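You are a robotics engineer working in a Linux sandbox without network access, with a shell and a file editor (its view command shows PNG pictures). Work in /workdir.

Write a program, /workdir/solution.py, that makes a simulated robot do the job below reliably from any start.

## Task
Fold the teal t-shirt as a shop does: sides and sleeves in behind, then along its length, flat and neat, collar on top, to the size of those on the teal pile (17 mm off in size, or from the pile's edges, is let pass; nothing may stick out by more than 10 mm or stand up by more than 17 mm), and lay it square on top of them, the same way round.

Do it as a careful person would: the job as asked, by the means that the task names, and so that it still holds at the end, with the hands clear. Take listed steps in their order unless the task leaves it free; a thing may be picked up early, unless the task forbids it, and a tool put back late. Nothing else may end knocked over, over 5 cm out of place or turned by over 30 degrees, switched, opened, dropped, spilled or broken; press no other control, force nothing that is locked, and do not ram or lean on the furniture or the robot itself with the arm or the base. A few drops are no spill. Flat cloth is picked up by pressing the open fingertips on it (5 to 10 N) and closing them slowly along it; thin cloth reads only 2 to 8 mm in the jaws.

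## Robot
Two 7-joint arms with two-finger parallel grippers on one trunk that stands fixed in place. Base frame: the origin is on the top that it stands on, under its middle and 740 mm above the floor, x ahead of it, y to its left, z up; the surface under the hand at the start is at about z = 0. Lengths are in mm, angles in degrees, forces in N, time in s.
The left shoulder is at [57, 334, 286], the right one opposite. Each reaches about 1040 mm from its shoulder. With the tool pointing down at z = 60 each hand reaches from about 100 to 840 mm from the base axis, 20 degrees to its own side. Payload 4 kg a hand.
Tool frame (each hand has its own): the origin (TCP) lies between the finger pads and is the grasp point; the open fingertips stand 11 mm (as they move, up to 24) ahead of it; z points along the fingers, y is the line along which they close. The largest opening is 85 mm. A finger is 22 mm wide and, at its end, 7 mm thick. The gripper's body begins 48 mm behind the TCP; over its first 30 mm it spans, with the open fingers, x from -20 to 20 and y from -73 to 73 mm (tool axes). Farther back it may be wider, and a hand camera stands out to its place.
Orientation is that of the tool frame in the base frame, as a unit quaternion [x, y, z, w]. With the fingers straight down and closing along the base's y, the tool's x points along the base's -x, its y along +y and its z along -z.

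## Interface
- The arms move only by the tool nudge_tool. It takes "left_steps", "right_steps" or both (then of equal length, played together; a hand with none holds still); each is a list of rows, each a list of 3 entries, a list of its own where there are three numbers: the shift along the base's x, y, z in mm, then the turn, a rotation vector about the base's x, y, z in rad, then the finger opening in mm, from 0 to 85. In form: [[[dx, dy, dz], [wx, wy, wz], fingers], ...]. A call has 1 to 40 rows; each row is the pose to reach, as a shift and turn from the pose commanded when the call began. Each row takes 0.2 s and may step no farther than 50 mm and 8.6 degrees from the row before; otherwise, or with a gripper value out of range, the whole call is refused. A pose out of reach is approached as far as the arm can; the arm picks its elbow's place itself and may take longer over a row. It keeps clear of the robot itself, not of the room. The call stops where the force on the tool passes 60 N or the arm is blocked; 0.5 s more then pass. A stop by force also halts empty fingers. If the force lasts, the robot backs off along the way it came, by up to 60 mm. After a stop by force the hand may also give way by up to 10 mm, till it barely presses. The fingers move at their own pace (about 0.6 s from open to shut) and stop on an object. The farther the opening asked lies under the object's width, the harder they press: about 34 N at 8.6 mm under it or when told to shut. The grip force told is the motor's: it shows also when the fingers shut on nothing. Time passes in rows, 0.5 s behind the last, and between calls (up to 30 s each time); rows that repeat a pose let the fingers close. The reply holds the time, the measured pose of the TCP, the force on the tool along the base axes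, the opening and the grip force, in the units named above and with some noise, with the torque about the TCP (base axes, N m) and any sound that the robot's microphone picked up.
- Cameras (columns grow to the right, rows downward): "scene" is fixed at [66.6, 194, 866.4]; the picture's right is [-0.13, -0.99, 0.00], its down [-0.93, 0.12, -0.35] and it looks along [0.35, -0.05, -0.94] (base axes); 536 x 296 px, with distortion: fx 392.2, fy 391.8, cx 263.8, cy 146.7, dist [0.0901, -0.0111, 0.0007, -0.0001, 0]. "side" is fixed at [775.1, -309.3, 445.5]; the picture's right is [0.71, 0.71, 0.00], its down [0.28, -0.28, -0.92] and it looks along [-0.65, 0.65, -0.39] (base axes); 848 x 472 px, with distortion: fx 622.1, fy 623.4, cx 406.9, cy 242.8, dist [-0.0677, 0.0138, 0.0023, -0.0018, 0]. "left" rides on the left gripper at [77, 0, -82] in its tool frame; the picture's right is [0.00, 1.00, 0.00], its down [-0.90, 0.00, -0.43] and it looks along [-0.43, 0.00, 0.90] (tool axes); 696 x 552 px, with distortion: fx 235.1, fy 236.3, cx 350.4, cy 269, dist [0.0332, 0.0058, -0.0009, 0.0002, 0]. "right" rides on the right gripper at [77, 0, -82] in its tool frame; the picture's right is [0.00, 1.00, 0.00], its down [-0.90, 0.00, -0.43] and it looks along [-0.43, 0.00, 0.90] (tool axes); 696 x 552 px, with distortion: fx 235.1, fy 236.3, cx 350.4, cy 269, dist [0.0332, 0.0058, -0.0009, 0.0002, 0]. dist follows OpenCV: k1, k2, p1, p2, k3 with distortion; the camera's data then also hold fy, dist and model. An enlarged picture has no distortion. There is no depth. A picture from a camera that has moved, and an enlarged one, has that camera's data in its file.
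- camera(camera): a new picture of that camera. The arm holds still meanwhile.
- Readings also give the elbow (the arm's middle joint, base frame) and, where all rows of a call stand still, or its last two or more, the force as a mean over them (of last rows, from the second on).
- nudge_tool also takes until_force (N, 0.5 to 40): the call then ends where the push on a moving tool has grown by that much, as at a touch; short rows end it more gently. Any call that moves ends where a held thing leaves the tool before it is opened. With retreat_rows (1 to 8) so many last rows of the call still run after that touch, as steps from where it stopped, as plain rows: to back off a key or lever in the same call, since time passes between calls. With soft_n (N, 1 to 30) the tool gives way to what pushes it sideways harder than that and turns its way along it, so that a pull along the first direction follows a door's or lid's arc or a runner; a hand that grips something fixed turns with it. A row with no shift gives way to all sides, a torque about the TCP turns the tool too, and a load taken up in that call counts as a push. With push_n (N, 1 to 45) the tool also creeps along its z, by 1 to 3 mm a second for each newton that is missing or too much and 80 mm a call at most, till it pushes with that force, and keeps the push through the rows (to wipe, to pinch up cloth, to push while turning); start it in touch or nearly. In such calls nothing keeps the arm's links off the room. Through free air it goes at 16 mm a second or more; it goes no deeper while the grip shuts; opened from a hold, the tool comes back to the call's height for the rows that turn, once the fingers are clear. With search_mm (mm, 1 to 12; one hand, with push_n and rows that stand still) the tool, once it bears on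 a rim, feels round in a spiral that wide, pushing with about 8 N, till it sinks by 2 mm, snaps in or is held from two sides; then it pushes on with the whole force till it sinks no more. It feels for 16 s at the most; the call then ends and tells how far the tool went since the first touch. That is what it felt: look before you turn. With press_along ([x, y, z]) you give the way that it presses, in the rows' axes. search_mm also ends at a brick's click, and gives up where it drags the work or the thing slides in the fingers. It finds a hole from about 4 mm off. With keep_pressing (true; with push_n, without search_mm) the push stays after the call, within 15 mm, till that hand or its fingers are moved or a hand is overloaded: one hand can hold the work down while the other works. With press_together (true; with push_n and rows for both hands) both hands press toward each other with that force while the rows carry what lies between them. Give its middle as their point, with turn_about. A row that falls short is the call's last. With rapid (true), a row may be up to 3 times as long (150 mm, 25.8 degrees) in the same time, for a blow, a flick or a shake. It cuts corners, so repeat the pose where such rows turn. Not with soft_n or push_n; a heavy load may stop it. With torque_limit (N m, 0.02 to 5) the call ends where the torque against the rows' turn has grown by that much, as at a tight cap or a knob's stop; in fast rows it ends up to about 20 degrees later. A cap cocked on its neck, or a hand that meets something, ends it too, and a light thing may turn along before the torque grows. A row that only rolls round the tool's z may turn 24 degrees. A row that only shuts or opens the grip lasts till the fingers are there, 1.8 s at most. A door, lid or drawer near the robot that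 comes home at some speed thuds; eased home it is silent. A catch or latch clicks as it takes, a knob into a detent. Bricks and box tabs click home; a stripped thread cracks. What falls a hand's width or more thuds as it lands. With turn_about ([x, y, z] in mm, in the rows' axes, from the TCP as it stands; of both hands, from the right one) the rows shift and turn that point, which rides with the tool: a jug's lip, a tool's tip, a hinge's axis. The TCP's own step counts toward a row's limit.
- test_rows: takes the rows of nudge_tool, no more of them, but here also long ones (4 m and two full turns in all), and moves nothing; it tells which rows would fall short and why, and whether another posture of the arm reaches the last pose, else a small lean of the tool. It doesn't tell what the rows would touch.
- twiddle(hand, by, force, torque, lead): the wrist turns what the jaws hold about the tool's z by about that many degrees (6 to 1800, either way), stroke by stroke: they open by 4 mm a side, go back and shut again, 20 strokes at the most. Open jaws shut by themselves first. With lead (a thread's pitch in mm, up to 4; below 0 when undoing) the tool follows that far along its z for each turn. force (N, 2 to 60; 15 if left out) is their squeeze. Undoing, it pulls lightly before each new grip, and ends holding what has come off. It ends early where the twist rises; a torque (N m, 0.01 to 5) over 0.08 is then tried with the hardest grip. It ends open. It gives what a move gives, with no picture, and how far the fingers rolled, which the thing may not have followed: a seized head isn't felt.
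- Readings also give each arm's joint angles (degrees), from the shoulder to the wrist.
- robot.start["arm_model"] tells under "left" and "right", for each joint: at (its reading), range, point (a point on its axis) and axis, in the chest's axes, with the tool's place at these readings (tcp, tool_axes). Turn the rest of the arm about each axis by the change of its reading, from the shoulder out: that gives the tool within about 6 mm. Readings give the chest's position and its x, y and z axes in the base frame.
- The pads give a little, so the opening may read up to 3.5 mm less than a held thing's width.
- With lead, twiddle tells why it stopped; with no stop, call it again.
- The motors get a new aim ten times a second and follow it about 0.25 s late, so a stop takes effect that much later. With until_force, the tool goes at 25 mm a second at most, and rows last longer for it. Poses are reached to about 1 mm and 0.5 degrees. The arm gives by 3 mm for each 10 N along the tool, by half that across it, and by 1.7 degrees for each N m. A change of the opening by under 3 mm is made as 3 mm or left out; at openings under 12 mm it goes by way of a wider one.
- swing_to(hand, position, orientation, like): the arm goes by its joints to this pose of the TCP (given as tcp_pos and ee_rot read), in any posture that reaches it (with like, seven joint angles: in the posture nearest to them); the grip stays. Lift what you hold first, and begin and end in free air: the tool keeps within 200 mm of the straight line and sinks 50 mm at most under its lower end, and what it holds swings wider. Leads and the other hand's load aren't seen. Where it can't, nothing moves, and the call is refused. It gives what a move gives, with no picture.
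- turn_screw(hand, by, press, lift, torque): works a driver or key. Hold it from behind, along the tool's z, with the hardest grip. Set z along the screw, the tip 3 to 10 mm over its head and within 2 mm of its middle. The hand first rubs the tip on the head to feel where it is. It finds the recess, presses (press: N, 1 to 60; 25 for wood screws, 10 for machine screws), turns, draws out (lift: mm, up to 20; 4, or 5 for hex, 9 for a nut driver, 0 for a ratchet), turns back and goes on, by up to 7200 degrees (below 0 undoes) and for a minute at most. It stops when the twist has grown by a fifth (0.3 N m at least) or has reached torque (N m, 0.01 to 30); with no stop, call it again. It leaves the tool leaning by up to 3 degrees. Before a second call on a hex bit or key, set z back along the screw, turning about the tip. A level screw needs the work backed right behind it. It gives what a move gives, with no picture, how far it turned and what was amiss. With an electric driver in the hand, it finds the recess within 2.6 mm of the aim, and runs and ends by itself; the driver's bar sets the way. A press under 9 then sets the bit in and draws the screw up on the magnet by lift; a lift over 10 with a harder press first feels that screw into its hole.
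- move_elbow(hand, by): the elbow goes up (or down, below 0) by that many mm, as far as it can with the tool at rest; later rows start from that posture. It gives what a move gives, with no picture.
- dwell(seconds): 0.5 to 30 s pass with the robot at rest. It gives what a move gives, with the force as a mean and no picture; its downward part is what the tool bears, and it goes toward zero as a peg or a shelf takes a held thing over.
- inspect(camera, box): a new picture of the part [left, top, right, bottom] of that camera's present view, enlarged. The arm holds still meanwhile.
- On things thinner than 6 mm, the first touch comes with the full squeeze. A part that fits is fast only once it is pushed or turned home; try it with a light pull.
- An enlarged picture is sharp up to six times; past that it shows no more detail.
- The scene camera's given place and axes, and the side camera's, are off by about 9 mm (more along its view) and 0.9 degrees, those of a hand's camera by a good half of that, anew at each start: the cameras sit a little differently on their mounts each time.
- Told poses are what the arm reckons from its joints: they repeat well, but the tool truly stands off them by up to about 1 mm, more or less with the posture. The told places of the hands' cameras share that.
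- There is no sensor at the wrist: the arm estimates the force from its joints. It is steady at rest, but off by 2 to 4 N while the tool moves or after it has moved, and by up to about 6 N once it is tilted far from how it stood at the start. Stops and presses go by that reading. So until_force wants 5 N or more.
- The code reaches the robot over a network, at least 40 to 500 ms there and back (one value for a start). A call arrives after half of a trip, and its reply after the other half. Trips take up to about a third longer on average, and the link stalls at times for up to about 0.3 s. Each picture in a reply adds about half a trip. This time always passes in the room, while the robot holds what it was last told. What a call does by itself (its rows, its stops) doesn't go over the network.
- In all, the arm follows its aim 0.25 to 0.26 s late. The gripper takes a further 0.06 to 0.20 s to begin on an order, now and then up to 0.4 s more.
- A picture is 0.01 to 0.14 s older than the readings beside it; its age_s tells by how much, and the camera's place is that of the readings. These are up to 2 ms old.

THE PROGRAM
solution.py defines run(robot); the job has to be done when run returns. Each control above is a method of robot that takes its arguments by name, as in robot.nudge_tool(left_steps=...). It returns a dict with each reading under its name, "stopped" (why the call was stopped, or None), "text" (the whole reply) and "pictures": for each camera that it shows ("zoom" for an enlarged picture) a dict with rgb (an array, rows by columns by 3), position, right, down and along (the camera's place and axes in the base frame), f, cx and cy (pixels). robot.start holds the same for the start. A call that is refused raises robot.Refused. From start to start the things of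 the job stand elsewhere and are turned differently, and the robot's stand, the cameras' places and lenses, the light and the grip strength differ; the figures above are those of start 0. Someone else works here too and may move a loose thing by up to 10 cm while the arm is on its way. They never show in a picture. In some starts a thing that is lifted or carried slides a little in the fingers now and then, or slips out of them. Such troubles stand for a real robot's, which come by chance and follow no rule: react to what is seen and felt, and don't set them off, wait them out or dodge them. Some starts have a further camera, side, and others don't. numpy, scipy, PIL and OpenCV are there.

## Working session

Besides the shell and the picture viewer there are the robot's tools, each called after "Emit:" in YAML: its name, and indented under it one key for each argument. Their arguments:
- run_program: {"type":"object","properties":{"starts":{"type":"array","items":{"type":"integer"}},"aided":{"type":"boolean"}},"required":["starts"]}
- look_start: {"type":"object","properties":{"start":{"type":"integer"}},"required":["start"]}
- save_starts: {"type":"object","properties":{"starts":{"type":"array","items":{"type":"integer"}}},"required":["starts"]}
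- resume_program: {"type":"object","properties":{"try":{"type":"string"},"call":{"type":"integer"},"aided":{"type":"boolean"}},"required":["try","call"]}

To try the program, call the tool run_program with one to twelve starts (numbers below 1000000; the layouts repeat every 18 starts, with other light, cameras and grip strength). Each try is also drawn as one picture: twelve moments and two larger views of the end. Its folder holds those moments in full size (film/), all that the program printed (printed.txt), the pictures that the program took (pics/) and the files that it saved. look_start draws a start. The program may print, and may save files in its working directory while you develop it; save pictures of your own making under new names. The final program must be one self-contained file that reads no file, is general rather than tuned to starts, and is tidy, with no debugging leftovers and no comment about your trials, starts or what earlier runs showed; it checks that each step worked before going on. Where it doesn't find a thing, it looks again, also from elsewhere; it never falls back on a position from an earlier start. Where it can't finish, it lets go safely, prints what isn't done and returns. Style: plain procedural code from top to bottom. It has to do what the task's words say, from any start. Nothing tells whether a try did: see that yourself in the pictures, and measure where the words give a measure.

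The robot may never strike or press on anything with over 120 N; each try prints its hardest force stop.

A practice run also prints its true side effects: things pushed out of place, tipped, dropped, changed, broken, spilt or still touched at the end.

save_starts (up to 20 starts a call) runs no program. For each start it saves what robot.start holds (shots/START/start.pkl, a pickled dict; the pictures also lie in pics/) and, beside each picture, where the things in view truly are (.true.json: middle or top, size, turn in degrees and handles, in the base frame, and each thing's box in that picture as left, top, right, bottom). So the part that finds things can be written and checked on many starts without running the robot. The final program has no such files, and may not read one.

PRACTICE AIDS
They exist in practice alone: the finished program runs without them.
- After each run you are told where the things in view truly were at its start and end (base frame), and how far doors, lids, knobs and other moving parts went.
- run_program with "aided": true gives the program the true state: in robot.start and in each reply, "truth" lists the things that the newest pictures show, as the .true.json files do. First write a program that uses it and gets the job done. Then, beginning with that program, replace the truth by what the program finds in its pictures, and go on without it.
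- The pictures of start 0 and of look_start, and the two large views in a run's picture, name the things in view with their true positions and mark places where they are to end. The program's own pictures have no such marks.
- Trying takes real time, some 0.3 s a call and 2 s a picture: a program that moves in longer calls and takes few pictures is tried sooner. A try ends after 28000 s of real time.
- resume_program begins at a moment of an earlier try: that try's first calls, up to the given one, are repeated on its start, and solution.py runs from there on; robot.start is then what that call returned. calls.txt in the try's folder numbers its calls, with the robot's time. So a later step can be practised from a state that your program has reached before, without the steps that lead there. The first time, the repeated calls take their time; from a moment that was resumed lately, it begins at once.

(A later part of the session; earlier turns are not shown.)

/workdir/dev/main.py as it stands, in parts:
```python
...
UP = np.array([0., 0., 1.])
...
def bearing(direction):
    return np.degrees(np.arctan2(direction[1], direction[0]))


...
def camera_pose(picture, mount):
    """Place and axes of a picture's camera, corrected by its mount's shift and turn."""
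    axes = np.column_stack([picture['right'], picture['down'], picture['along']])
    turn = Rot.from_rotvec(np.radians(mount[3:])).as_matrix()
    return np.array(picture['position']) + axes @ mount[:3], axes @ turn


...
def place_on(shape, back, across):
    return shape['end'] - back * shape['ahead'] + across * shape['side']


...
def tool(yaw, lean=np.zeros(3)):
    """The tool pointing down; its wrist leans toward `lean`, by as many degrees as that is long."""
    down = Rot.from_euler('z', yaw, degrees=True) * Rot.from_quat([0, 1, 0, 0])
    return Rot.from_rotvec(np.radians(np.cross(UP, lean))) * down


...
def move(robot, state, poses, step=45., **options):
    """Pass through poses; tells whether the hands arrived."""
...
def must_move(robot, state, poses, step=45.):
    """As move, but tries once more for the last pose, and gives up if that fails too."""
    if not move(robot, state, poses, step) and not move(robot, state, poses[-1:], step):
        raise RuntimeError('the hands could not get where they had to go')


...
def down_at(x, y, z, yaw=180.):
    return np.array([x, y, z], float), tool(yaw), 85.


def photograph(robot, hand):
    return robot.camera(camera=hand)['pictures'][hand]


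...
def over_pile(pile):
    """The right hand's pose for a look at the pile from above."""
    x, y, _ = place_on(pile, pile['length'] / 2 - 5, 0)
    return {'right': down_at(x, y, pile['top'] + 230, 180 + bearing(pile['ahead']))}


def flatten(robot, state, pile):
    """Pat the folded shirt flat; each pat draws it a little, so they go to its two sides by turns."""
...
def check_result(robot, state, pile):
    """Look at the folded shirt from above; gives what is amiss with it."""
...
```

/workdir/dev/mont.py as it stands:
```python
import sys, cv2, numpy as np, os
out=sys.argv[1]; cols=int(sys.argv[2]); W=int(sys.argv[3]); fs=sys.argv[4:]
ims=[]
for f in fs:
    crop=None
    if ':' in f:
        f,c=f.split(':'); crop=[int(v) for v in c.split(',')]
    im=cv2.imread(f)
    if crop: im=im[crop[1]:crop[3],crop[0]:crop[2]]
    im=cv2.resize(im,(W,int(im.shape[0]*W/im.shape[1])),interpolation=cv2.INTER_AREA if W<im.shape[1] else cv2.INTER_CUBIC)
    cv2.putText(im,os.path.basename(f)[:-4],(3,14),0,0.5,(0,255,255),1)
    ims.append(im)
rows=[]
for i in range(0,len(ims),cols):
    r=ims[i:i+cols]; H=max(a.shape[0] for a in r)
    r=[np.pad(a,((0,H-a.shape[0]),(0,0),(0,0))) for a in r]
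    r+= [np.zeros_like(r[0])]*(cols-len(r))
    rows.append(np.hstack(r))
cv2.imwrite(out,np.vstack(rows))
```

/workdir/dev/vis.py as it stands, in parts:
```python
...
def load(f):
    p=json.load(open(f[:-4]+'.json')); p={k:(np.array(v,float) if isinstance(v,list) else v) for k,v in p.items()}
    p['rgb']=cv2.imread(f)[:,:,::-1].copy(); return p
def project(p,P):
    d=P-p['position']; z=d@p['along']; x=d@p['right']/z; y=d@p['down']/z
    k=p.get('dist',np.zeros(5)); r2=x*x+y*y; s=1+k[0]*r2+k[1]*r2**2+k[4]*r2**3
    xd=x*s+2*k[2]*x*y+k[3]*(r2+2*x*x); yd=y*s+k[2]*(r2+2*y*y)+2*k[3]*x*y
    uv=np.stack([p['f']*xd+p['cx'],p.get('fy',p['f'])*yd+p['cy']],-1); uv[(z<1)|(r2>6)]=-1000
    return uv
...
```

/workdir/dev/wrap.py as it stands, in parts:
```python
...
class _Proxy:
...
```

Emit:
run_program:
  starts: [1440,1441,1443,1446,1447,1448,1450,1454,1457,1461,1464,1472]

```text
start 1440: the program ran to its end; ended at 195 s after 86 calls; force stops 0; side effects: none; picture: runs/014_start1440/film.png
truly, at the start (base frame, mm): teal t-shirt middle [371.0, 119.0, 2.0], its own corners (two of the hem, then the upper outer ends) [[597.0, -55.0, 2.0], [608.0, 278.0, 2.0], [264.0, 375.0, 3.0], [248.0, -129.0, 3.0]], the middle of its top edge [168.0, 126.0, 2.0], 100% lying open; folded teal t-shirt middle [419.0, -300.0, 31.0], turned 110.0 degrees; folded teal t-shirt middle [406.0, -299.0, 10.0], turned 107.0 degrees
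truly, at the end (base frame, mm): teal t-shirt middle [431.0, -295.0, 52.0], its own corners (two of the hem, then the upper outer ends) [[348.0, -351.0, 47.0], [339.0, -298.0, 51.0], [396.0, -364.0, 58.0], [372.0, -282.0, 51.0]], the middle of its top edge [325.0, -338.0, 43.0], 28% lying open; folded teal t-shirt middle [419.0, -300.0, 31.0], turned 110.0 degrees; folded teal t-shirt middle [406.0, -299.0, 10.0], turned 107.0 degrees
The shirt is folded and lies square on the pile.

start 1441: the program ran to its end; ended at 203 s after 92 calls; force stops 0; side effects: none; picture: runs/014_start1441/film.png
truly, at the start (base frame, mm): teal t-shirt middle [301.0, 131.0, 2.0], its own corners (two of the hem, then the upper outer ends) [[541.0, -24.0, 2.0], [524.0, 308.0, 2.0], [174.0, 377.0, 3.0], [199.0, -127.0, 3.0]], the middle of its top edge [98.0, 120.0, 2.0], 100% lying open; folded teal t-shirt middle [351.0, -311.0, 31.0], turned 80.0 degrees; folded teal t-shirt middle [343.0, -297.0, 10.0], turned 77.0 degrees
truly, at the end (base frame, mm): teal t-shirt middle [361.0, -315.0, 53.0], its own corners (two of the hem, then the upper outer ends) [[273.0, -315.0, 47.0], [290.0, -290.0, 55.0], [278.0, -343.0, 58.0], [309.0, -310.0, 47.0]], the middle of its top edge [248.0, -303.0, 43.0], 29% lying open; folded teal t-shirt middle [351.0, -311.0, 31.0], turned 80.0 degrees; folded teal t-shirt middle [343.0, -297.0, 10.0], turned 77.0 degrees
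The shirt is folded and lies square on the pile.

start 1443: the program ran to its end; ended at 217 s after 86 calls; force stops 0; side effects: none; picture: runs/014_start1443/film.png
truly, at the start (base frame, mm): teal t-shirt middle [387.0, 34.0, 2.0], its own corners (two of the hem, then the upper outer ends) [[614.0, -138.0, 2.0], [623.0, 194.0, 2.0], [279.0, 289.0, 3.0], [266.0, -215.0, 3.0]], the middle of its top edge [184.0, 39.0, 2.0], 100% lying open; folded teal t-shirt middle [343.0, -345.0, 31.0], turned 117.0 degrees; folded teal t-shirt middle [330.0, -340.0, 10.0], turned 115.0 degrees
truly, at the end (base frame, mm): teal t-shirt middle [349.0, -343.0, 53.0], its own corners (two of the hem, then the upper outer ends) [[289.0, -438.0, 47.0], [269.0, -368.0, 49.0], [317.0, -428.0, 56.0], [306.0, -364.0, 47.0]], the middle of its top edge [249.0, -404.0, 54.0], 28% lying open; folded teal t-shirt middle [343.0, -345.0, 31.0], turned 117.0 degrees; folded teal t-shirt middle [330.0, -340.0, 10.0], turned 115.0 degrees
The shirt is folded and lies square on the pile.

start 1446: the program ran to its end; ended at 212 s after 95 calls; force stops 0; side effects: none; picture: runs/014_start1446/film.png
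truly, at the start (base frame, mm): teal t-shirt middle [320.0, 54.0, 2.0], its own corners (two of the hem, then the upper outer ends) [[568.0, -87.0, 2.0], [533.0, 244.0, 2.0], [179.0, 293.0, 3.0], [235.0, -208.0, 2.0]], the middle of its top edge [118.0, 33.0, 2.0], 100% lying open; folded teal t-shirt middle [312.0, -365.0, 31.0], turned 117.0 degrees
truly, at the end (base frame, mm): teal t-shirt middle [319.0, -364.0, 52.0], its own corners (two of the hem, then the upper outer ends) [[259.0, -422.0, 50.0], [227.0, -360.0, 48.0], [299.0, -435.0, 56.0], [255.0, -387.0, 49.0]], the middle of its top edge [209.0, -417.0, 43.0], 30% lying open; folded teal t-shirt middle [312.0, -365.0, 31.0], turned 117.0 degrees; folded teal t-shirt middle [300.0, -360.0, 10.0], turned 114.0 degrees
The shirt is folded and lies square on the pile.

start 1447: the program ran to its end; ended at 215 s after 86 calls; force stops 0; side effects: none; picture: runs/014_start1447/film.png
truly, at the start (base frame, mm): teal t-shirt middle [352.0, 103.0, 2.0], its own corners (two of the hem, then the upper outer ends) [[584.0, -63.0, 2.0], [583.0, 270.0, 2.0], [236.0, 354.0, 3.0], [238.0, -150.0, 3.0]], the middle of its top edge [149.0, 102.0, 2.0], 100% lying open; folded teal t-shirt middle [321.0, -362.0, 31.0], turned 61.0 degrees; folded teal t-shirt middle [318.0, -355.0, 10.0], turned 58.0 degrees
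truly, at the end (base frame, mm): teal t-shirt middle [331.0, -371.0, 52.0], its own corners (two of the hem, then the upper outer ends) [[222.0, -359.0, 46.0], [274.0, -289.0, 46.0], [256.0, -389.0, 56.0], [298.0, -330.0, 47.0]], the middle of its top edge [226.0, -321.0, 43.0], 30% lying open; folded teal t-shirt middle [321.0, -362.0, 31.0], turned 61.0 degrees; folded teal t-shirt middle [318.0, -355.0, 10.0], turned 58.0 degrees
The shirt is folded and lies square on the pile.

start 1448: the program ran to its end; ended at 225 s after 92 calls; force stops 0; side effects: none; picture: runs/014_start1448/film.png
truly, at the start (base frame, mm): teal t-shirt middle [342.0, 27.0, 2.0], its own corners (two of the hem, then the upper outer ends) [[579.0, -131.0, 2.0], [567.0, 201.0, 2.0], [218.0, 275.0, 3.0], [234.0, -226.0, 4.0]], the middle of its top edge [139.0, 19.0, 2.0], 100% lying open; folded teal t-shirt middle [312.0, -354.0, 31.0], turned 76.0 degrees; folded teal t-shirt middle [304.0, -342.0, 10.0], turned 74.0 degrees
truly, at the end (base frame, mm): teal t-shirt middle [324.0, -359.0, 52.0], its own corners (two of the hem, then the upper outer ends) [[217.0, -388.0, 44.0], [250.0, -300.0, 48.0], [243.0, -389.0, 54.0], [291.0, -340.0, 46.0]], the middle of its top edge [207.0, -342.0, 43.0], 29% lying open; folded teal t-shirt middle [312.0, -354.0, 31.0], turned 76.0 degrees; folded teal t-shirt middle [304.0, -342.0, 10.0], turned 74.0 degrees
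Not done as asked: the shirt lies on the pile, but its length is +20 mm off the pile's

start 1450: the program ran to its end; ended at 212 s after 92 calls; force stops 0; side effects: none; picture: runs/014_start1450/film.png
truly, at the start (base frame, mm): teal t-shirt middle [301.0, 79.0, 2.0], its own corners (two of the hem, then the upper outer ends) [[515.0, -109.0, 2.0], [547.0, 223.0, 2.0], [211.0, 342.0, 3.0], [162.0, -161.0, 3.0]], the middle of its top edge [99.0, 99.0, 2.0], 100% lying open; folded teal t-shirt middle [317.0, -398.0, 31.0], turned 102.0 degrees; folded teal t-shirt middle [303.0, -398.0, 10.0], turned 99.0 degrees
truly, at the end (base frame, mm): teal t-shirt middle [327.0, -394.0, 52.0], its own corners (two of the hem, then the upper outer ends) [[232.0, -446.0, 46.0], [232.0, -381.0, 51.0], [263.0, -441.0, 55.0], [268.0, -364.0, 51.0]], the middle of its top edge [223.0, -429.0, 45.0], 29% lying open; folded teal t-shirt middle [317.0, -398.0, 31.0], turned 102.0 degrees; folded teal t-shirt middle [303.0, -398.0, 10.0], turned 99.0 degrees
Not done as asked: the shirt lies on the pile, but its width is +24 mm off the pile's

start 1454: the program ran to its end; ended at 231 s after 92 calls; force stops 0; side effects: none; picture: runs/014_start1454/film.png
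truly, at the start (base frame, mm): teal t-shirt middle [344.0, 73.0, 2.0], its own corners (two of the hem, then the upper outer ends) [[584.0, -81.0, 2.0], [566.0, 251.0, 2.0], [216.0, 318.0, 3.0], [243.0, -186.0, 3.0]], the middle of its top edge [141.0, 62.0, 2.0], 100% lying open; folded teal t-shirt middle [378.0, -401.0, 31.0], turned 122.0 degrees; folded teal t-shirt middle [366.0, -397.0, 10.0], turned 119.0 degrees
truly, at the end (base frame, mm): teal t-shirt middle [385.0, -394.0, 54.0], its own corners (two of the hem, then the upper outer ends) [[325.0, -462.0, 48.0], [299.0, -420.0, 51.0], [363.0, -464.0, 60.0], [348.0, -445.0, 47.0]], the middle of its top edge [282.0, -450.0, 43.0], 30% lying open; folded teal t-shirt middle [378.0, -401.0, 31.0], turned 122.0 degrees; folded teal t-shirt middle [366.0, -397.0, 10.0], turned 119.0 degrees
The shirt is folded and lies square on the pile.

start 1457: the program ran to its end; ended at 230 s after 92 calls; force stops 0; side effects: none; picture: runs/014_start1457/film.png
truly, at the start (base frame, mm): teal t-shirt middle [322.0, 71.0, 2.0], its own corners (two of the hem, then the upper outer ends) [[509.0, -144.0, 2.0], [586.0, 179.0, 2.0], [269.0, 343.0, 3.0], [152.0, -147.0, 3.0]], the middle of its top edge [125.0, 118.0, 2.0], 100% lying open; folded teal t-shirt middle [326.0, -382.0, 31.0], turned 65.0 degrees; folded teal t-shirt middle [322.0, -376.0, 10.0], turned 63.0 degrees
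truly, at the end (base frame, mm): teal t-shirt middle [339.0, -387.0, 52.0], its own corners (two of the hem, then the upper outer ends) [[234.0, -378.0, 50.0], [273.0, -315.0, 46.0], [266.0, -415.0, 57.0], [296.0, -362.0, 47.0]], the middle of its top edge [233.0, -339.0, 43.0], 29% lying open; folded teal t-shirt middle [326.0, -382.0, 31.0], turned 65.0 degrees; folded teal t-shirt middle [322.0, -376.0, 10.0], turned 63.0 degrees
The shirt is folded and lies square on the pile.

start 1461: the program ran to its end; ended at 192 s after 86 calls; force stops 0; side effects: none; picture: runs/014_start1461/film.png
truly, at the start (base frame, mm): teal t-shirt middle [387.0, 34.0, 2.0], its own corners (two of the hem, then the upper outer ends) [[614.0, -139.0, 2.0], [623.0, 194.0, 2.0], [279.0, 289.0, 3.0], [266.0, -215.0, 3.0]], the middle of its top edge [184.0, 39.0, 2.0], 100% lying open; folded teal t-shirt middle [342.0, -345.0, 31.0], turned 117.0 degrees; folded teal t-shirt middle [330.0, -340.0, 10.0], turned 115.0 degrees
truly, at the end (base frame, mm): teal t-shirt middle [347.0, -334.0, 54.0], its own corners (two of the hem, then the upper outer ends) [[282.0, -394.0, 49.0], [267.0, -358.0, 50.0], [285.0, -390.0, 54.0], [308.0, -380.0, 48.0]], the middle of its top edge [242.0, -382.0, 43.0], 30% lying open; folded teal t-shirt middle [342.0, -345.0, 31.0], turned 117.0 degrees; folded teal t-shirt middle [330.0, -340.0, 10.0], turned 115.0 degrees
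The shirt is folded and lies square on the pile.

start 1464: the program ran to its end; ended at 232 s after 93 calls; force stops 0; side effects: none; picture: runs/014_start1464/film.png
truly, at the start (base frame, mm): teal t-shirt middle [320.0, 54.0, 2.0], its own corners (two of the hem, then the upper outer ends) [[568.0, -87.0, 2.0], [533.0, 244.0, 2.0], [179.0, 293.0, 3.0], [235.0, -208.0, 2.0]], the middle of its top edge [118.0, 33.0, 2.0], 100% lying open; folded teal t-shirt middle [312.0, -365.0, 31.0], turned 117.0 degrees; folded teal t-shirt middle [300.0, -360.0, 10.0], turned 114.0 degrees
truly, at the end (base frame, mm): teal t-shirt middle [324.0, -362.0, 53.0], its own corners (two of the hem, then the upper outer ends) [[264.0, -439.0, 56.0], [249.0, -369.0, 55.0], [293.0, -438.0, 59.0], [255.0, -364.0, 53.0]], the middle of its top edge [219.0, -424.0, 43.0], 29% lying open; folded teal t-shirt middle [312.0, -365.0, 31.0], turned 117.0 degrees; folded teal t-shirt middle [300.0, -360.0, 10.0], turned 114.0 degrees
Not done as asked: the shirt lies on the pile, but its length is +19 mm off the pile's

start 1472: the program ran to its end; ended at 211 s after 92 calls; force stops 0; side effects: none; picture: runs/014_start1472/film.png
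truly, at the start (base frame, mm): teal t-shirt middle [344.0, 73.0, 2.0], its own corners (two of the hem, then the upper outer ends) [[584.0, -81.0, 2.0], [566.0, 251.0, 2.0], [216.0, 318.0, 3.0], [243.0, -186.0, 3.0]], the middle of its top edge [141.0, 62.0, 2.0], 100% lying open; folded teal t-shirt middle [378.0, -401.0, 31.0], turned 122.0 degrees; folded teal t-shirt middle [366.0, -397.0, 10.0], turned 119.0 degrees
truly, at the end (base frame, mm): teal t-shirt middle [383.0, -395.0, 53.0], its own corners (two of the hem, then the upper outer ends) [[315.0, -478.0, 46.0], [295.0, -417.0, 48.0], [344.0, -472.0, 55.0], [351.0, -435.0, 46.0]], the middle of its top edge [286.0, -457.0, 45.0], 29% lying open; folded teal t-shirt middle [378.0, -401.0, 31.0], turned 122.0 degrees; folded teal t-shirt middle [366.0, -397.0, 10.0], turned 119.0 degrees
The shirt is folded and lies square on the pile.
```

```bash
cd /workdir; python dev/final_view.py /tmp/b.png 014; python dev/strip_view.py 014;  python dev/hmap2.py /tmp/a.png 014 ' -4,-3,-2' 1440 1441 1443 1446 1447 1448 1450 1454 1457 1461 1464 1472; python - <<'E'
import cv2,numpy as np
a=cv2.imread('/tmp/a.png'); w=a.shape[1]//2
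cv2.imwrite('/tmp/a2.png',np.vstack([a[:,:w],a[:,w:]]))
E
```

```text
1440 [ 89 -87] [ 88 -87] [ 88 -85] [ 89 -83] [ 90 -81] [ 94 -84] [ 96 -84]
1441 [ 93 -94] [ 91 -91] [ 90 -86] [ 92 -85] [ 91 -84] [ 93 -90] [ 94 -92]
1443 [ 93 -91] [ 93 -87] [ 89 -86] [ 92 -80] [ 94 -78] [ 97 -80] [ 98 -80]
1446 [ 91 -88] [ 91 -88] [ 90 -87] [ 90 -85] [ 91 -84] [ 96 -85] [ 96 -88]
1447 [ 91 -92] [ 91 -90] [ 91 -87] [ 92 -87] [ 92 -84] [ 93 -86] [ 93 -89]
1448 [ 94 -94] [ 95 -92] [ 92 -88] [ 91 -87] [ 94 -83] [ 97 -86] [ 97 -86]
1450 [ 90 -88] [ 91 -88] [ 89 -87] [ 90 -86] [ 91 -84] [ 95 -86] [ 97 -86]
1454 [ 95 -90] [ 95 -90] [ 91 -90] [ 92 -86] [ 94 -82] [ 97 -84] [101 -83]
1457 [ 93 -92] [ 93 -91] [ 91 -88] [ 90 -86] [ 93 -84] [ 97 -87] [ 97 -88]
1461 [ 90 -86] [ 91 -87] [ 90 -86] [ 88 -85] [ 93 -82] [ 99 -82] [101 -83]
1464 [ 87 -86] [ 87 -86] [ 87 -84] [ 86 -83] [ 88 -83] [ 91 -85] [ 92 -87]
1472 [ 90 -91] [ 90 -89] [ 89 -86] [ 87 -83] [ 89 -83] [ 91 -84] [ 91 -86]
```

View /tmp/b.png

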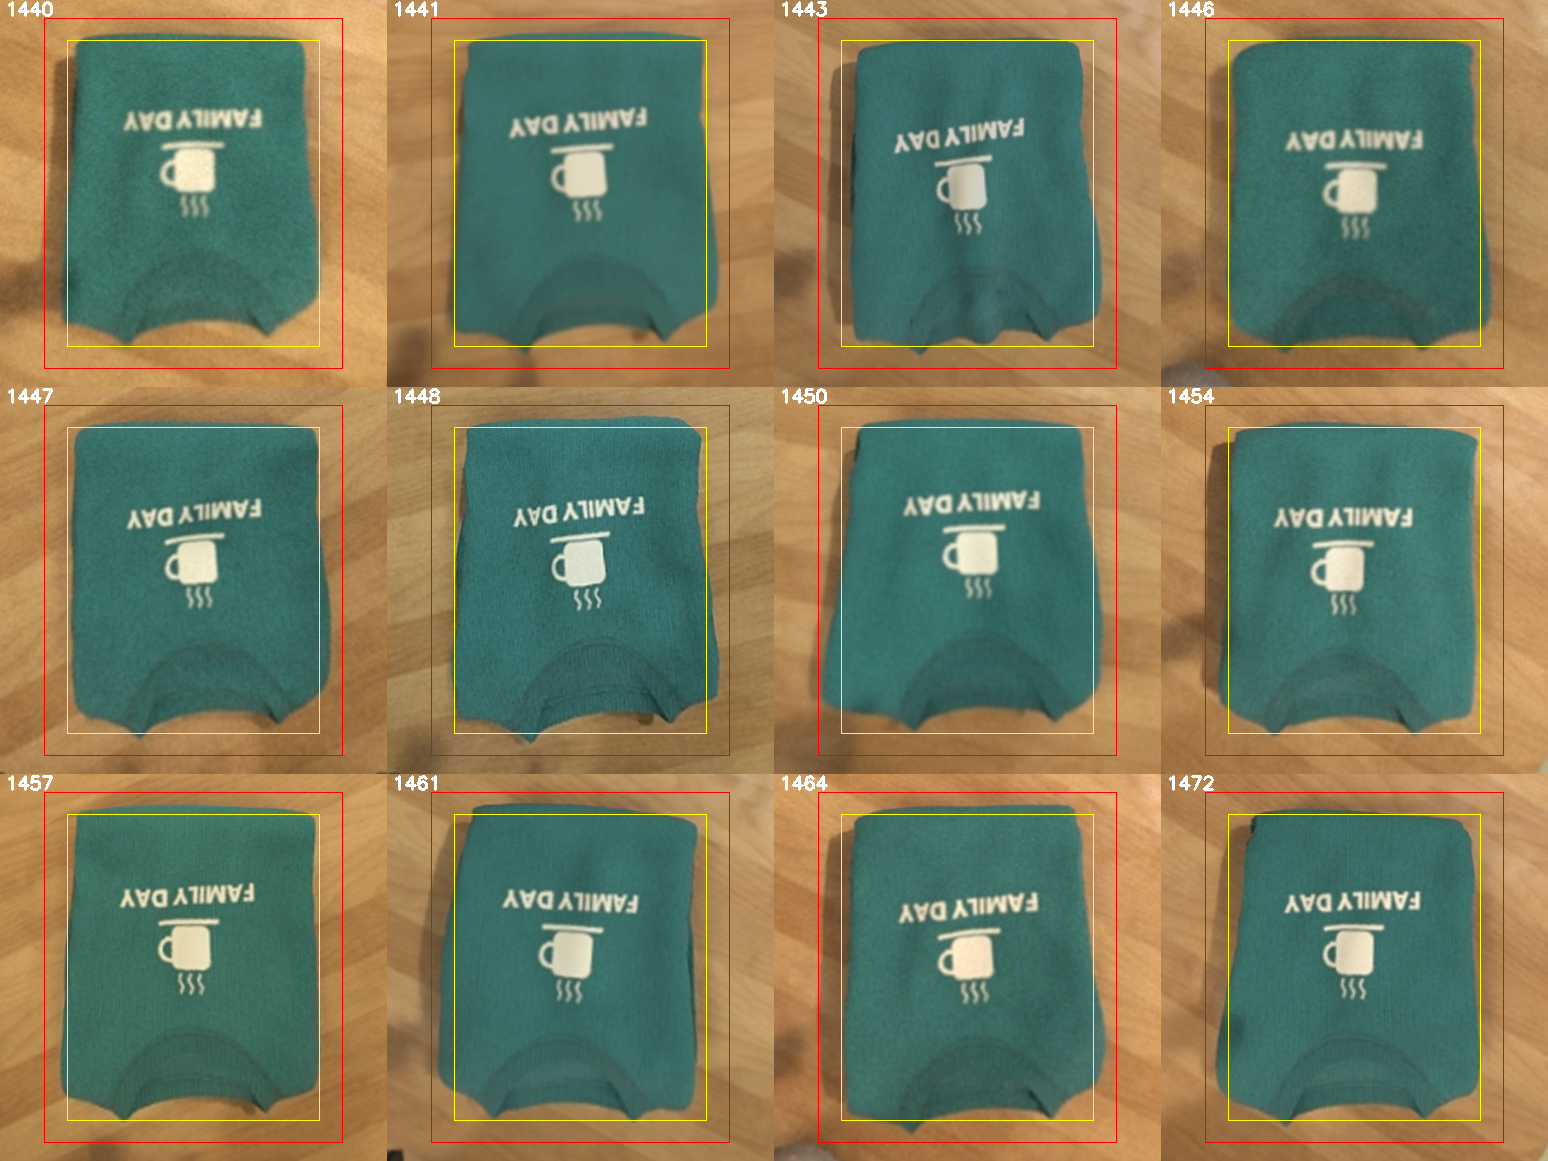

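```bash
cd /workdir && python - <<'E'
import json,glob
names={}
for s in range(18):
    for f in glob.glob('shots/%d/pics/*.true.json'%s):
        for t in json.load(open(f))['things']: names.setdefault(t['name'],set()).add(s)
print(names)
E
python dev/mont.py /tmp/m.png 2 800 runs/014_start1446/pics/000_scene.png $(ls runs/014_start1446/pics/*_right.png | tail -1); for r in 013_start1094 013_start1083 014_start1450; do echo $r; tail -22 runs/$r/calls.txt | cut -c1-100 | head -8; done
```

```text
{'teal t-shirt': {0, 1, 2, 3, 4, 5, 6, 7, 8, 9, 10, 11, 12, 13, 14, 15, 16, 17}, 'folded teal t-shirt': {0, 1, 2, 3, 4, 5, 6, 7, 8, 9, 10, 11, 12, 13, 14, 15, 16, 17}}
013_start1094
71 168.9 s nudge_tool
72 171.6 s nudge_tool
73 173.4 s nudge_tool
74 175.5 s nudge_tool
75 179.5 s nudge_tool
76 179.8 s camera
77 182.0 s nudge_tool
78 187.4 s nudge_tool
013_start1083
63 138.4 s nudge_tool
64 138.4 s camera
65 140.0 s nudge_tool
66 142.4 s nudge_tool
67 143.9 s nudge_tool
68 145.4 s nudge_tool
69 149.1 s nudge_tool
70 149.2 s camera
014_start1450
71 159.5 s nudge_tool
72 161.9 s nudge_tool
73 163.3 s nudge_tool
74 164.7 s nudge_tool
75 167.8 s nudge_tool
76 167.9 s camera
77 169.7 s nudge_tool
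78 174.7 s nudge_tool
```

View /tmp/m.png

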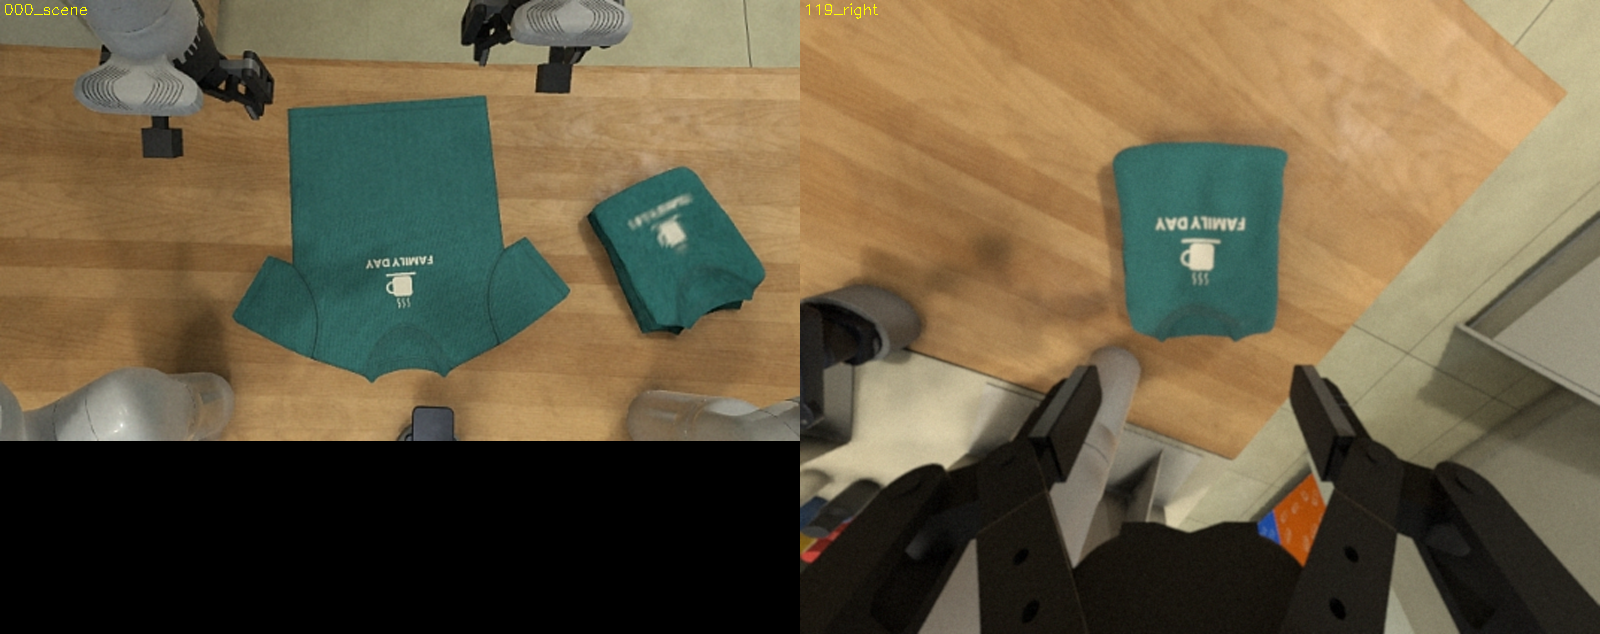

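```bash
cd /workdir && cat > dev/mkresume.py <<'E'
# usage: mkresume.py exp.py run_dir...   builds solution.py for resumed tries
import sys,pickle,base64,re
S={}
for d in sys.argv[2:]:
    m,p=pickle.load(open('runs/%s/state.pkl'%d,'rb'))
    p={k:p[k] for k in ('end','ahead','side','length','width','top','middle')}
    L=[l.split() for l in open('runs/%s/calls.txt'%d) if l[0].isdigit()]
    S[d]=(m,p,[float(l[1]) for l in L])
src=open('dev/main.py').read()+open('dev/wrap.py').read()+'\n_VARIANTS={}\nimport pickle,base64\n_S=pickle.loads(base64.b64decode(%r))\n'%base64.b64encode(pickle.dumps(S,protocol=2))
src+='''
def _resume(robot):
    t=robot.start['clock']; p=np.array(robot.start['right_tcp_pos'][:2])
    d=min(_S,key=lambda d:np.abs(np.array(_S[d][2])-t).min()+np.linalg.norm(place_on(_S[d][1],40,-130)[:2]-p)/20)
    print(d); return _Proxy(robot),{'reading':robot.start,'mounts':_S[d][0]},_S[d][1]
'''
open('solution.py','w').write(src+open(sys.argv[1]).read())
E
cat > dev/x1.py <<'E'
def square_up(robot, state, pile, gap=5):
    turn, low = tool(180 + bearing(pile['ahead'])), pile['top'] - 5
    for sign in (1, -1):
        def at(back, out, z):
            return {'right': (place_on(pile, back, sign * (pile['width'] / 2 + gap + out)) + z * UP, turn, 0.)}
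        backs = np.linspace(0.5 * pile['length'], pile['length'] - 22, 5)
        must_move(robot, state, [at(backs[0], 30, low + 80), at(backs[0], 30, low)])
        move(robot, state, [at(back, out, low) for back in backs for out in (30, 0, 0, 30)], 16.)
        must_move(robot, state, [at(backs[-1], 30, low + 80)])
        move(robot, state, [over_pile(pile)]); photograph(robot, 'right')
def run(robot):
    robot, state, pile = _resume(robot)
    move(robot, state, [dict(over_pile(pile), left=down_at(430, 100, 300, 90))]); photograph(robot, 'right')
    square_up(robot, state, pile)
    flatten(robot, state, pile)
    print(check_result(robot, state, pile))
E
python dev/mkresume.py dev/x1.py 013_start1094 013_start1083 014_start1450 && python -c "import solution"
```

```text
(no output)
```

Emit:
resume_program:
  try: "013_start1094"
  call: 74
  aided: true

```text
start 1094: the program ran to its end; ended at 247 s after 23 calls; force stops 0; side effects: none; picture: runs/015_start1094/film.png
truly, at the start (base frame, mm): teal t-shirt middle [344.0, 73.0, 2.0], its own corners (two of the hem, then the upper outer ends) [[584.0, -81.0, 2.0], [566.0, 251.0, 2.0], [216.0, 318.0, 3.0], [243.0, -186.0, 3.0]], the middle of its top edge [141.0, 62.0, 2.0], 100% lying open; folded teal t-shirt middle [378.0, -401.0, 31.0], turned 122.0 degrees; folded teal t-shirt middle [366.0, -397.0, 10.0], turned 119.0 degrees
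truly, at the end (base frame, mm): teal t-shirt middle [387.0, -387.0, 52.0], its own corners (two of the hem, then the upper outer ends) [[337.0, -499.0, 44.0], [286.0, -406.0, 48.0], [363.0, -459.0, 52.0], [358.0, -427.0, 47.0]], the middle of its top edge [280.0, -438.0, 43.0], 30% lying open; folded teal t-shirt middle [377.0, -398.0, 31.0], turned 121.0 degrees; folded teal t-shirt middle [366.0, -395.0, 10.0], turned 119.0 degrees
013_start1094
["its left edge is +20 mm from the pile's", "its width is +25 mm off the pile's"]
```

Emit:
resume_program:
  try: "014_start1450"
  call: 74
  aided: true

```text
start 1450: the program crashed; ended at 175 s after 6 calls; force stops 0; side effects: none; picture: runs/016_start1450/film.png
truly, at the start (base frame, mm): teal t-shirt middle [301.0, 79.0, 2.0], its own corners (two of the hem, then the upper outer ends) [[515.0, -109.0, 2.0], [547.0, 223.0, 2.0], [211.0, 342.0, 3.0], [162.0, -161.0, 3.0]], the middle of its top edge [99.0, 99.0, 2.0], 100% lying open; folded teal t-shirt middle [317.0, -398.0, 31.0], turned 102.0 degrees; folded teal t-shirt middle [303.0, -398.0, 10.0], turned 99.0 degrees
truly, at the end (base frame, mm): teal t-shirt middle [327.0, -397.0, 53.0], its own corners (two of the hem, then the upper outer ends) [[232.0, -449.0, 46.0], [232.0, -384.0, 52.0], [263.0, -443.0, 56.0], [269.0, -366.0, 51.0]], the middle of its top edge [223.0, -431.0, 45.0], 28% lying open; folded teal t-shirt middle [317.0, -400.0, 31.0], turned 102.0 degrees; folded teal t-shirt middle [303.0, -400.0, 10.0], turned 99.0 degrees
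014_start1450
Traceback (most recent call last):
  File "solution.py", line 748, in run
    square_up(robot, state, pile)
    ~~~~~~~~~^^^^^^^^^^^^^^^^^^^^
  File "solution.py", line 743, in square_up
    must_move(robot, state, [at(backs[-1], 30, low + 80)])
    ~~~~~~~~~^^^^^^^^^^^^^^^^^^^^^^^^^^^^^^^^^^^^^^^^^^^^^
  File "solution.py", line 274, in must_move
    raise RuntimeError('the hands could not get where they had to go')
RuntimeError: the hands could not get where they had to go
```

```bash
cd /workdir; cat runs/016_start1450/log.txt | cut -c1-300; cat runs/015_start1094/log.txt | cut -c1-200 | head -14; cat > dev/seq_view.py <<'E'
# usage: seq_view.py out resumed_dir:orig_dir ... ; all right pictures of the resumed tries
import os,sys,glob,json,pickle; sys.path.insert(0,'dev')
from vis import *
from main import camera_pose
rows=[]; res=.9; g=np.arange(145,-145,-res); U,V=np.meshgrid(g,g,indexing='ij')
for a in sys.argv[2:]:
    d,o,*idx=a.split(':'); s=d.split('start')[1]; ims=[]
    T=[t for f in glob.glob('shots/%d/pics/*.true.json'%(int(s)%18)) for t in json.load(open(f))['things']]
    pile=max([t for t in T if t['name'].startswith('folded')],key=lambda t:t['centre'][2])
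    b=np.radians(pile['yaw']-90); u=np.array([np.cos(b),np.sin(b),0]); v=np.array([-np.sin(b),np.cos(b),0]); c=np.array(pile['centre'])*[1,1,0]
    fs=sorted(glob.glob('runs/'+d+'/pics/*_right.png'))
    for i in idx[0].split(','):
        p=load(fs[int(i)]); pl,ax=camera_pose(p,pickle.load(open('runs/'+o+'/state.pkl','rb'))[0]['right']); p['position']=pl; p['right'],p['down'],p['along']=ax.T
        uv=project(p,c+U[...,None]*u+V[...,None]*v+[0,0,53]).astype(np.float32); im=cv2.remap(p['rgb'],uv[...,0],uv[...,1],cv2.INTER_CUBIC)[:,:,::-1]
        im=np.clip(im*(110/np.median(im[120:190,90:120,1])),0,255).astype(np.uint8).copy()
        px=lambda a,b:(int((145-b)/res),int((145-a)/res))
        cv2.rectangle(im,px(114.5,94.5),px(-114.5,-94.5),(0,255,255),1); cv2.putText(im,s+' '+i,(5,15),0,.6,(255,255,255),2); ims.append(im)
    rows.append(ims)
n=max(map(len,rows))
cv2.imwrite(sys.argv[1],np.vstack([np.hstack(r+[np.zeros_like(r[0])]*(n-len(r))) for r in rows]))
E
ls runs/015_start1094/pics/*right.png | wc -l; python dev/seq_view.py /tmp/b.png 015_start1094:013_start1094:-8,-7,-6,-1
```

```text
1 nudge t=167.8 | l 430,100,324.2 Fz-2.7 gap 84.8/0 | r 322,-395,292.8 Fz-0.6 gap 85.1/0  
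2 camera {'camera': 'right'}
3 nudge t=170.3 | l 430,100,324.0 Fz-2.7 gap 84.8/0 | r 289,-271,56.4 Fz0.1 gap 0.0/32  
4 nudge t=172.5 | l 430,100,323.8 Fz-2.6 gap 84.8/0 | r 278,-276,57.9 Fz-0.7 gap 0.0/32  TEXT ['right hand out of reach, approached as far as the arm can: row 8 (row 8: joint 4 at its end (1 is at the shoulder); short by 10.0 mm and 0.0 degrees)']
5 nudge t=173.8 | l 430,100,323.8 Fz-2.6 gap 84.8/0 | r 275,-276,61.6 Fz0.2 gap 0.0/32  TEXT ['right hand out of reach, approached as far as the arm can: row 1 (row 1: joint 4 at its end (1 is at the shoulder); short by 32.0 mm and 0.0 degrees)']
6 nudge t=175.1 | l 430,100,323.8 Fz-2.5 gap 84.8/0 | r 272,-277,64.8 Fz-1.8 gap 0.0/31  TEXT ['right hand out of reach, approached as far as the arm can: row 1 (row 1: joint 4 at its end (1 is at the shoulder); short by 31.0 mm and 0.0 degrees)']
1 nudge t=179.5 | l 430,100,324.2 Fz-0.5 gap 85.1/0 | r 380,-398,293.3 Fz0.4 gap 84.8/0  
2 camera {'camera': 'right'}
3 nudge t=182.3 | l 430,100,324.4 Fz-0.6 gap 85.1/0 | r 308,-292,56.0 Fz-0.4 gap 0.0/18  
4 nudge t=186.2 | l 430,100,324.2 Fz-0.6 gap 85.1/0 | r 280,-312,57.6 Fz-2.3 gap 0.0/17  TEXT ['right hand out of reach, approached as far as the arm can: row 15 (row 15: joint 4 at its end (1 is at t
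5 nudge t=188.7 | l 430,100,324.1 Fz-0.7 gap 85.1/0 | r 234,-340,137.0 Fz-2.2 gap 0.0/17  
6 nudge t=190.5 | l 430,100,324.3 Fz-0.7 gap 85.1/0 | r 381,-397,292.3 Fz-2.8 gap 85.1/0  
7 camera {'camera': 'right'}
8 nudge t=193.2 | l 430,100,324.3 Fz-0.6 gap 85.1/0 | r 446,-508,56.2 Fz0.0 gap 0.0/17  
9 nudge t=200.8 | l 430,100,324.2 Fz-0.5 gap 85.1/0 | r 370,-554,57.2 Fz-1.8 gap 0.0/17  
10 nudge t=202.0 | l 430,100,324.1 Fz-0.4 gap 85.1/0 | r 370,-555,138.2 Fz-1.9 gap 0.0/17  
11 nudge t=204.0 | l 430,100,324.1 Fz-0.5 gap 85.1/0 | r 381,-397,291.1 Fz0.2 gap 85.1/0  
12 camera {'camera': 'right'}
13 nudge t=205.5 | l 430,100,324.3 Fz-0.1 gap 85.1/0 | r 381,-399,291.9 Fz0.2 gap 85.1/0  
14 nudge t=207.5 | l 430,100,324.4 Fz-0.1 gap 85.1/0 | r 282,-375,119.6 Fz-0.9 gap 0.0/17  
4Traceback (most recent call last):
  File "/workdir/dev/seq_view.py", line 13, in <module>
    p=load(fs[int(i)]); pl,ax=camera_pose(p,pickle.load(open('runs/'+o+'/state.pkl','rb'))[0]['right']); p['position']=pl; p['right'],p['down'],p['along']=ax.T
           ~~^^^^^^^^
IndexError: list index out of range
```

View /tmp/b.png

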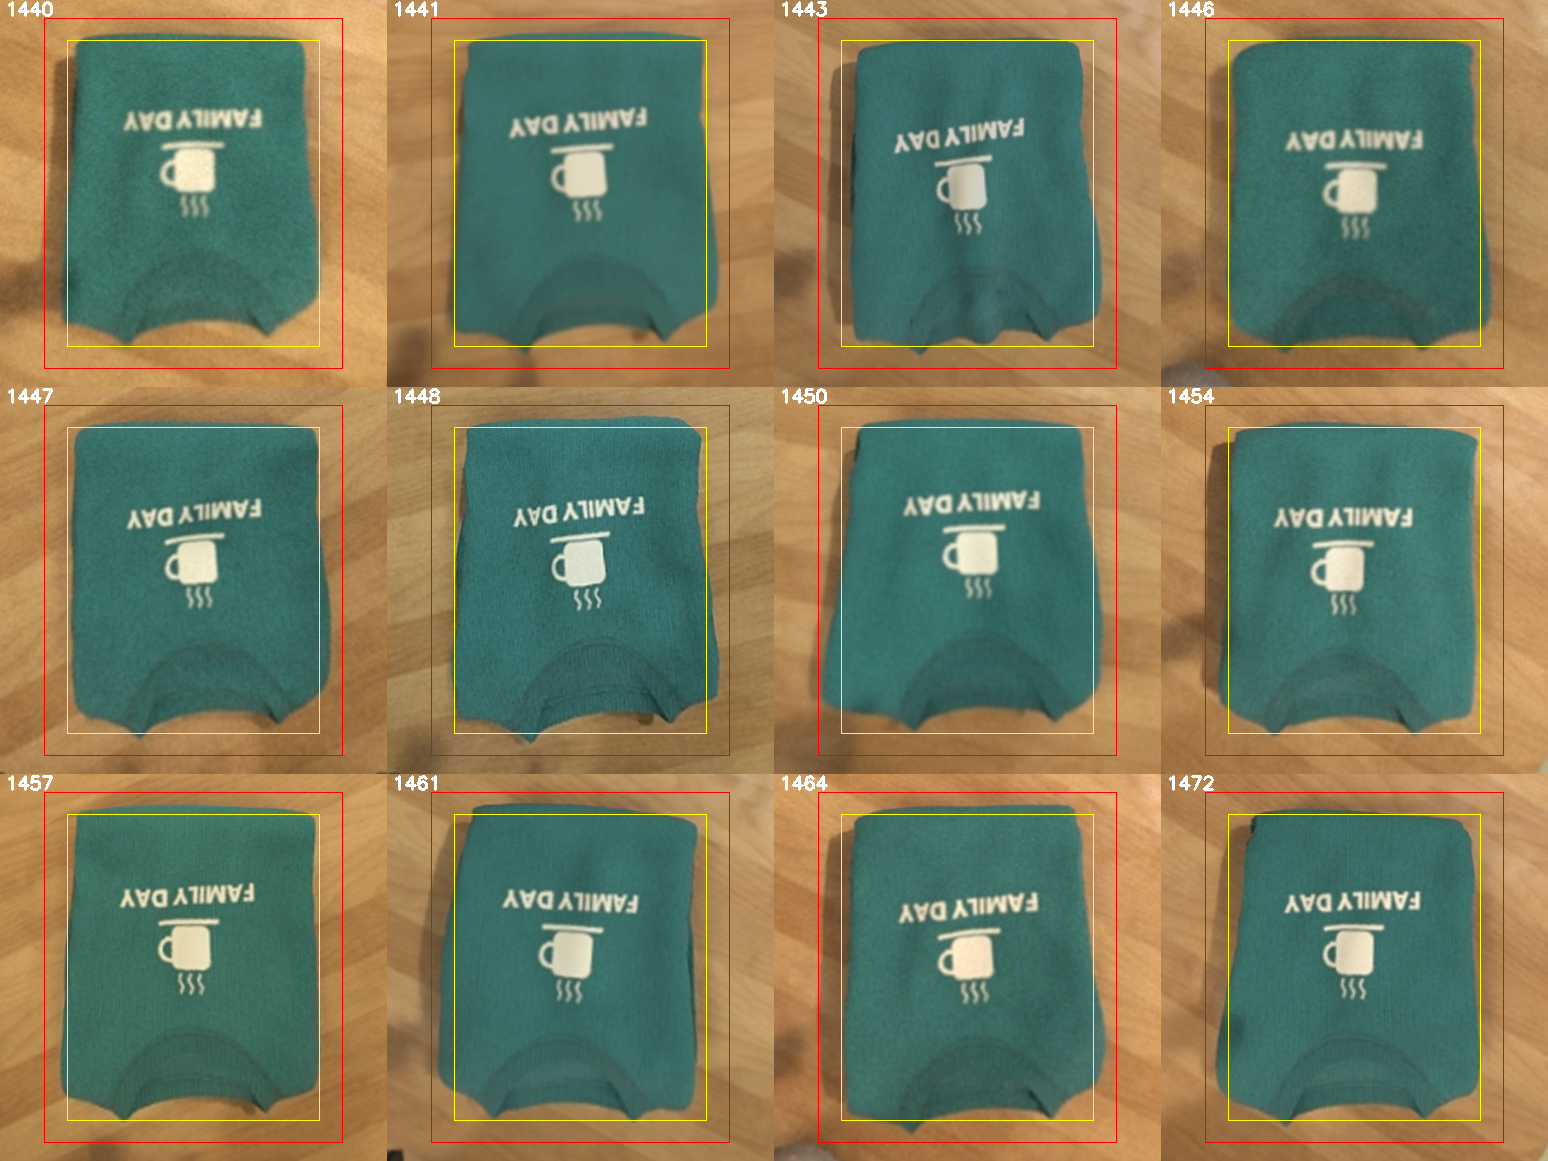

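```bash
cd /workdir && ls runs/015_start1094/pics/*.png runs/015_start1094/; cat runs/015_start1094/log.txt | cut -c1-120 | tail -12;  python dev/seq_view.py /tmp/c.png 015_start1094:013_start1094:0,1,2,3
```

```text
runs/015_start1094/pics/098_right.png
runs/015_start1094/pics/104_right.png
runs/015_start1094/pics/111_right.png
runs/015_start1094/pics/124_right.png

runs/015_start1094/:
calls.txt
film
film.png
log.txt
pics
printed.txt
solution.py
state.pkl
13 nudge t=205.5 | l 430,100,324.3 Fz-0.1 gap 85.1/0 | r 381,-399,291.9 Fz0.2 gap 85.1/0  
14 nudge t=207.5 | l 430,100,324.4 Fz-0.1 gap 85.1/0 | r 282,-375,119.6 Fz-0.9 gap 0.0/17  
15 nudge t=212.7 | l 430,100,324.2 Fz-0.2 gap 85.1/0 | r 306,-360,120.0 Fz-0.5 gap 0.0/17  
16 nudge t=217.3 | l 430,100,324.3 Fz-0.2 gap 85.1/0 | r 432,-457,79.3 Fz-0.1 gap 0.0/17  
17 nudge t=222.5 | l 430,100,324.3 Fz-0.3 gap 85.1/0 | r 455,-442,79.6 Fz-0.1 gap 0.0/17  
18 nudge t=227.5 | l 430,100,324.2 Fz-0.4 gap 85.1/0 | r 422,-286,118.9 Fz-2.6 gap 0.0/17  
19 nudge t=235.8 | l 430,100,324.4 Fz-0.7 gap 85.1/0 | r 430,-403,79.8 Fz-1.7 gap 0.0/17  
20 nudge t=243.8 | l 430,100,324.2 Fz-0.7 gap 85.1/0 | r 331,-400,120.0 Fz-1.8 gap 0.0/17  
21 nudge t=245.0 | l 430,100,324.2 Fz-0.7 gap 85.1/0 | r 330,-399,178.8 Fz-2.2 gap 0.0/18  
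22 nudge t=246.4 | l 430,100,324.2 Fz-0.8 gap 85.1/0 | r 380,-397,292.3 Fz-1.9 gap 84.8/0  
23 camera {'camera': 'right'}
## check_result (["its left edge is +20 mm from the pile's", "its width is +25 mm off the pile's"], 'END', [[-86, -66, 4
```

View /tmp/c.png

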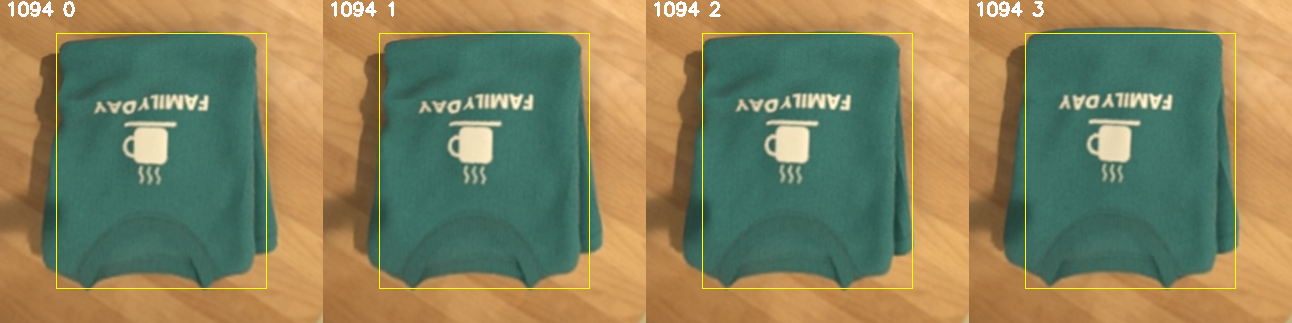

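```bash
cd /workdir && cat > dev/widths.py <<'E'
import sys,re,glob,numpy as np
for run in sys.argv[1:]:
    R=[]
    for d in sorted(glob.glob('runs/%s_start*'%run)):
        L=[l for l in open(d+'/log.txt') if l.startswith('## find_shirt')][-3:]
        r=[]
        for l in L:
            m=re.search(r"'widths', \[(.*?)\], 'print', ([-\d.]+)",l); r+=[float(x) for x in m[1].split(',')]+[float(m[2])]
        R.append(r); print(d[-4:],*['%4.0f'%x+(' |' if i%4==3 else '') for i,x in enumerate(r)])
    print('mean',*['%4.0f'%x+(' |' if i%4==3 else '') for i,x in enumerate(np.mean(R,0))]); print('sd  ',*['%4.1f'%x+(' |' if i%4==3 else '') for i,x in enumerate(np.std(R,0))])
E
python dev/widths.py 014; python dev/widths.py 013 | tail -2; python dev/widths.py 012 | tail -2; python dev/strip_view.py 014 >/dev/null
```

```text
1440  252  250  279  -38 |  169  169  174   -2 |  175  172  181    0 |
1441  246  252  282  -37 |  172  174  180    4 |  185  177  186    5 |
1443  258  256  284  -35 |  174  170  176   11 |  184  172  178   13 |
1446  239  248  272  -39 |  170  171  177    0 |  180  175  183   -0 |
1447  249  255  280  -34 |  174  173  174    6 |  183  178  181    3 |
1448  247  254  284  -36 |  176  175  182    3 |  188  178  184    6 |
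1450  246  255  277  -38 |  169  173  176   -1 |  178  176  183    1 |
1454  250  256  278  -34 |  179  176  178    6 |  186  177  185   10 |
1457  245  252  280  -38 |  174  175  182    7 |  184  176  185    8 |
1461  246  252  279  -37 |  172  173  176    2 |  176  173  183    4 |
1464  248  254  278  -40 |  166  168  174    1 |  173  169  178    3 |
1472  251  257  280  -37 |  170  170  173    6 |  181  171  177    6 |
mean  248  253  279  -37 |  172  172  177    4 |  181  174  182    5 |
sd    4.3  2.5  3.1  1.6 |  3.4  2.5  2.9  3.4 |  4.3  2.9  2.8  3.7 |
mean  251  253  279  -37 |  182  176  172    1 |  189  178  177    1 |
sd    4.2  2.2  3.0  1.4 |  5.3  3.4  2.2  2.9 |  6.1  3.6  2.3  2.7 |
mean  250  253  278  -37 |  180  176  173    0 |  187  179  179   -0 |
sd    2.8  1.1  2.9  1.0 |  4.7  3.2  2.7  2.2 |  6.1  3.1  2.8  3.0 |
```

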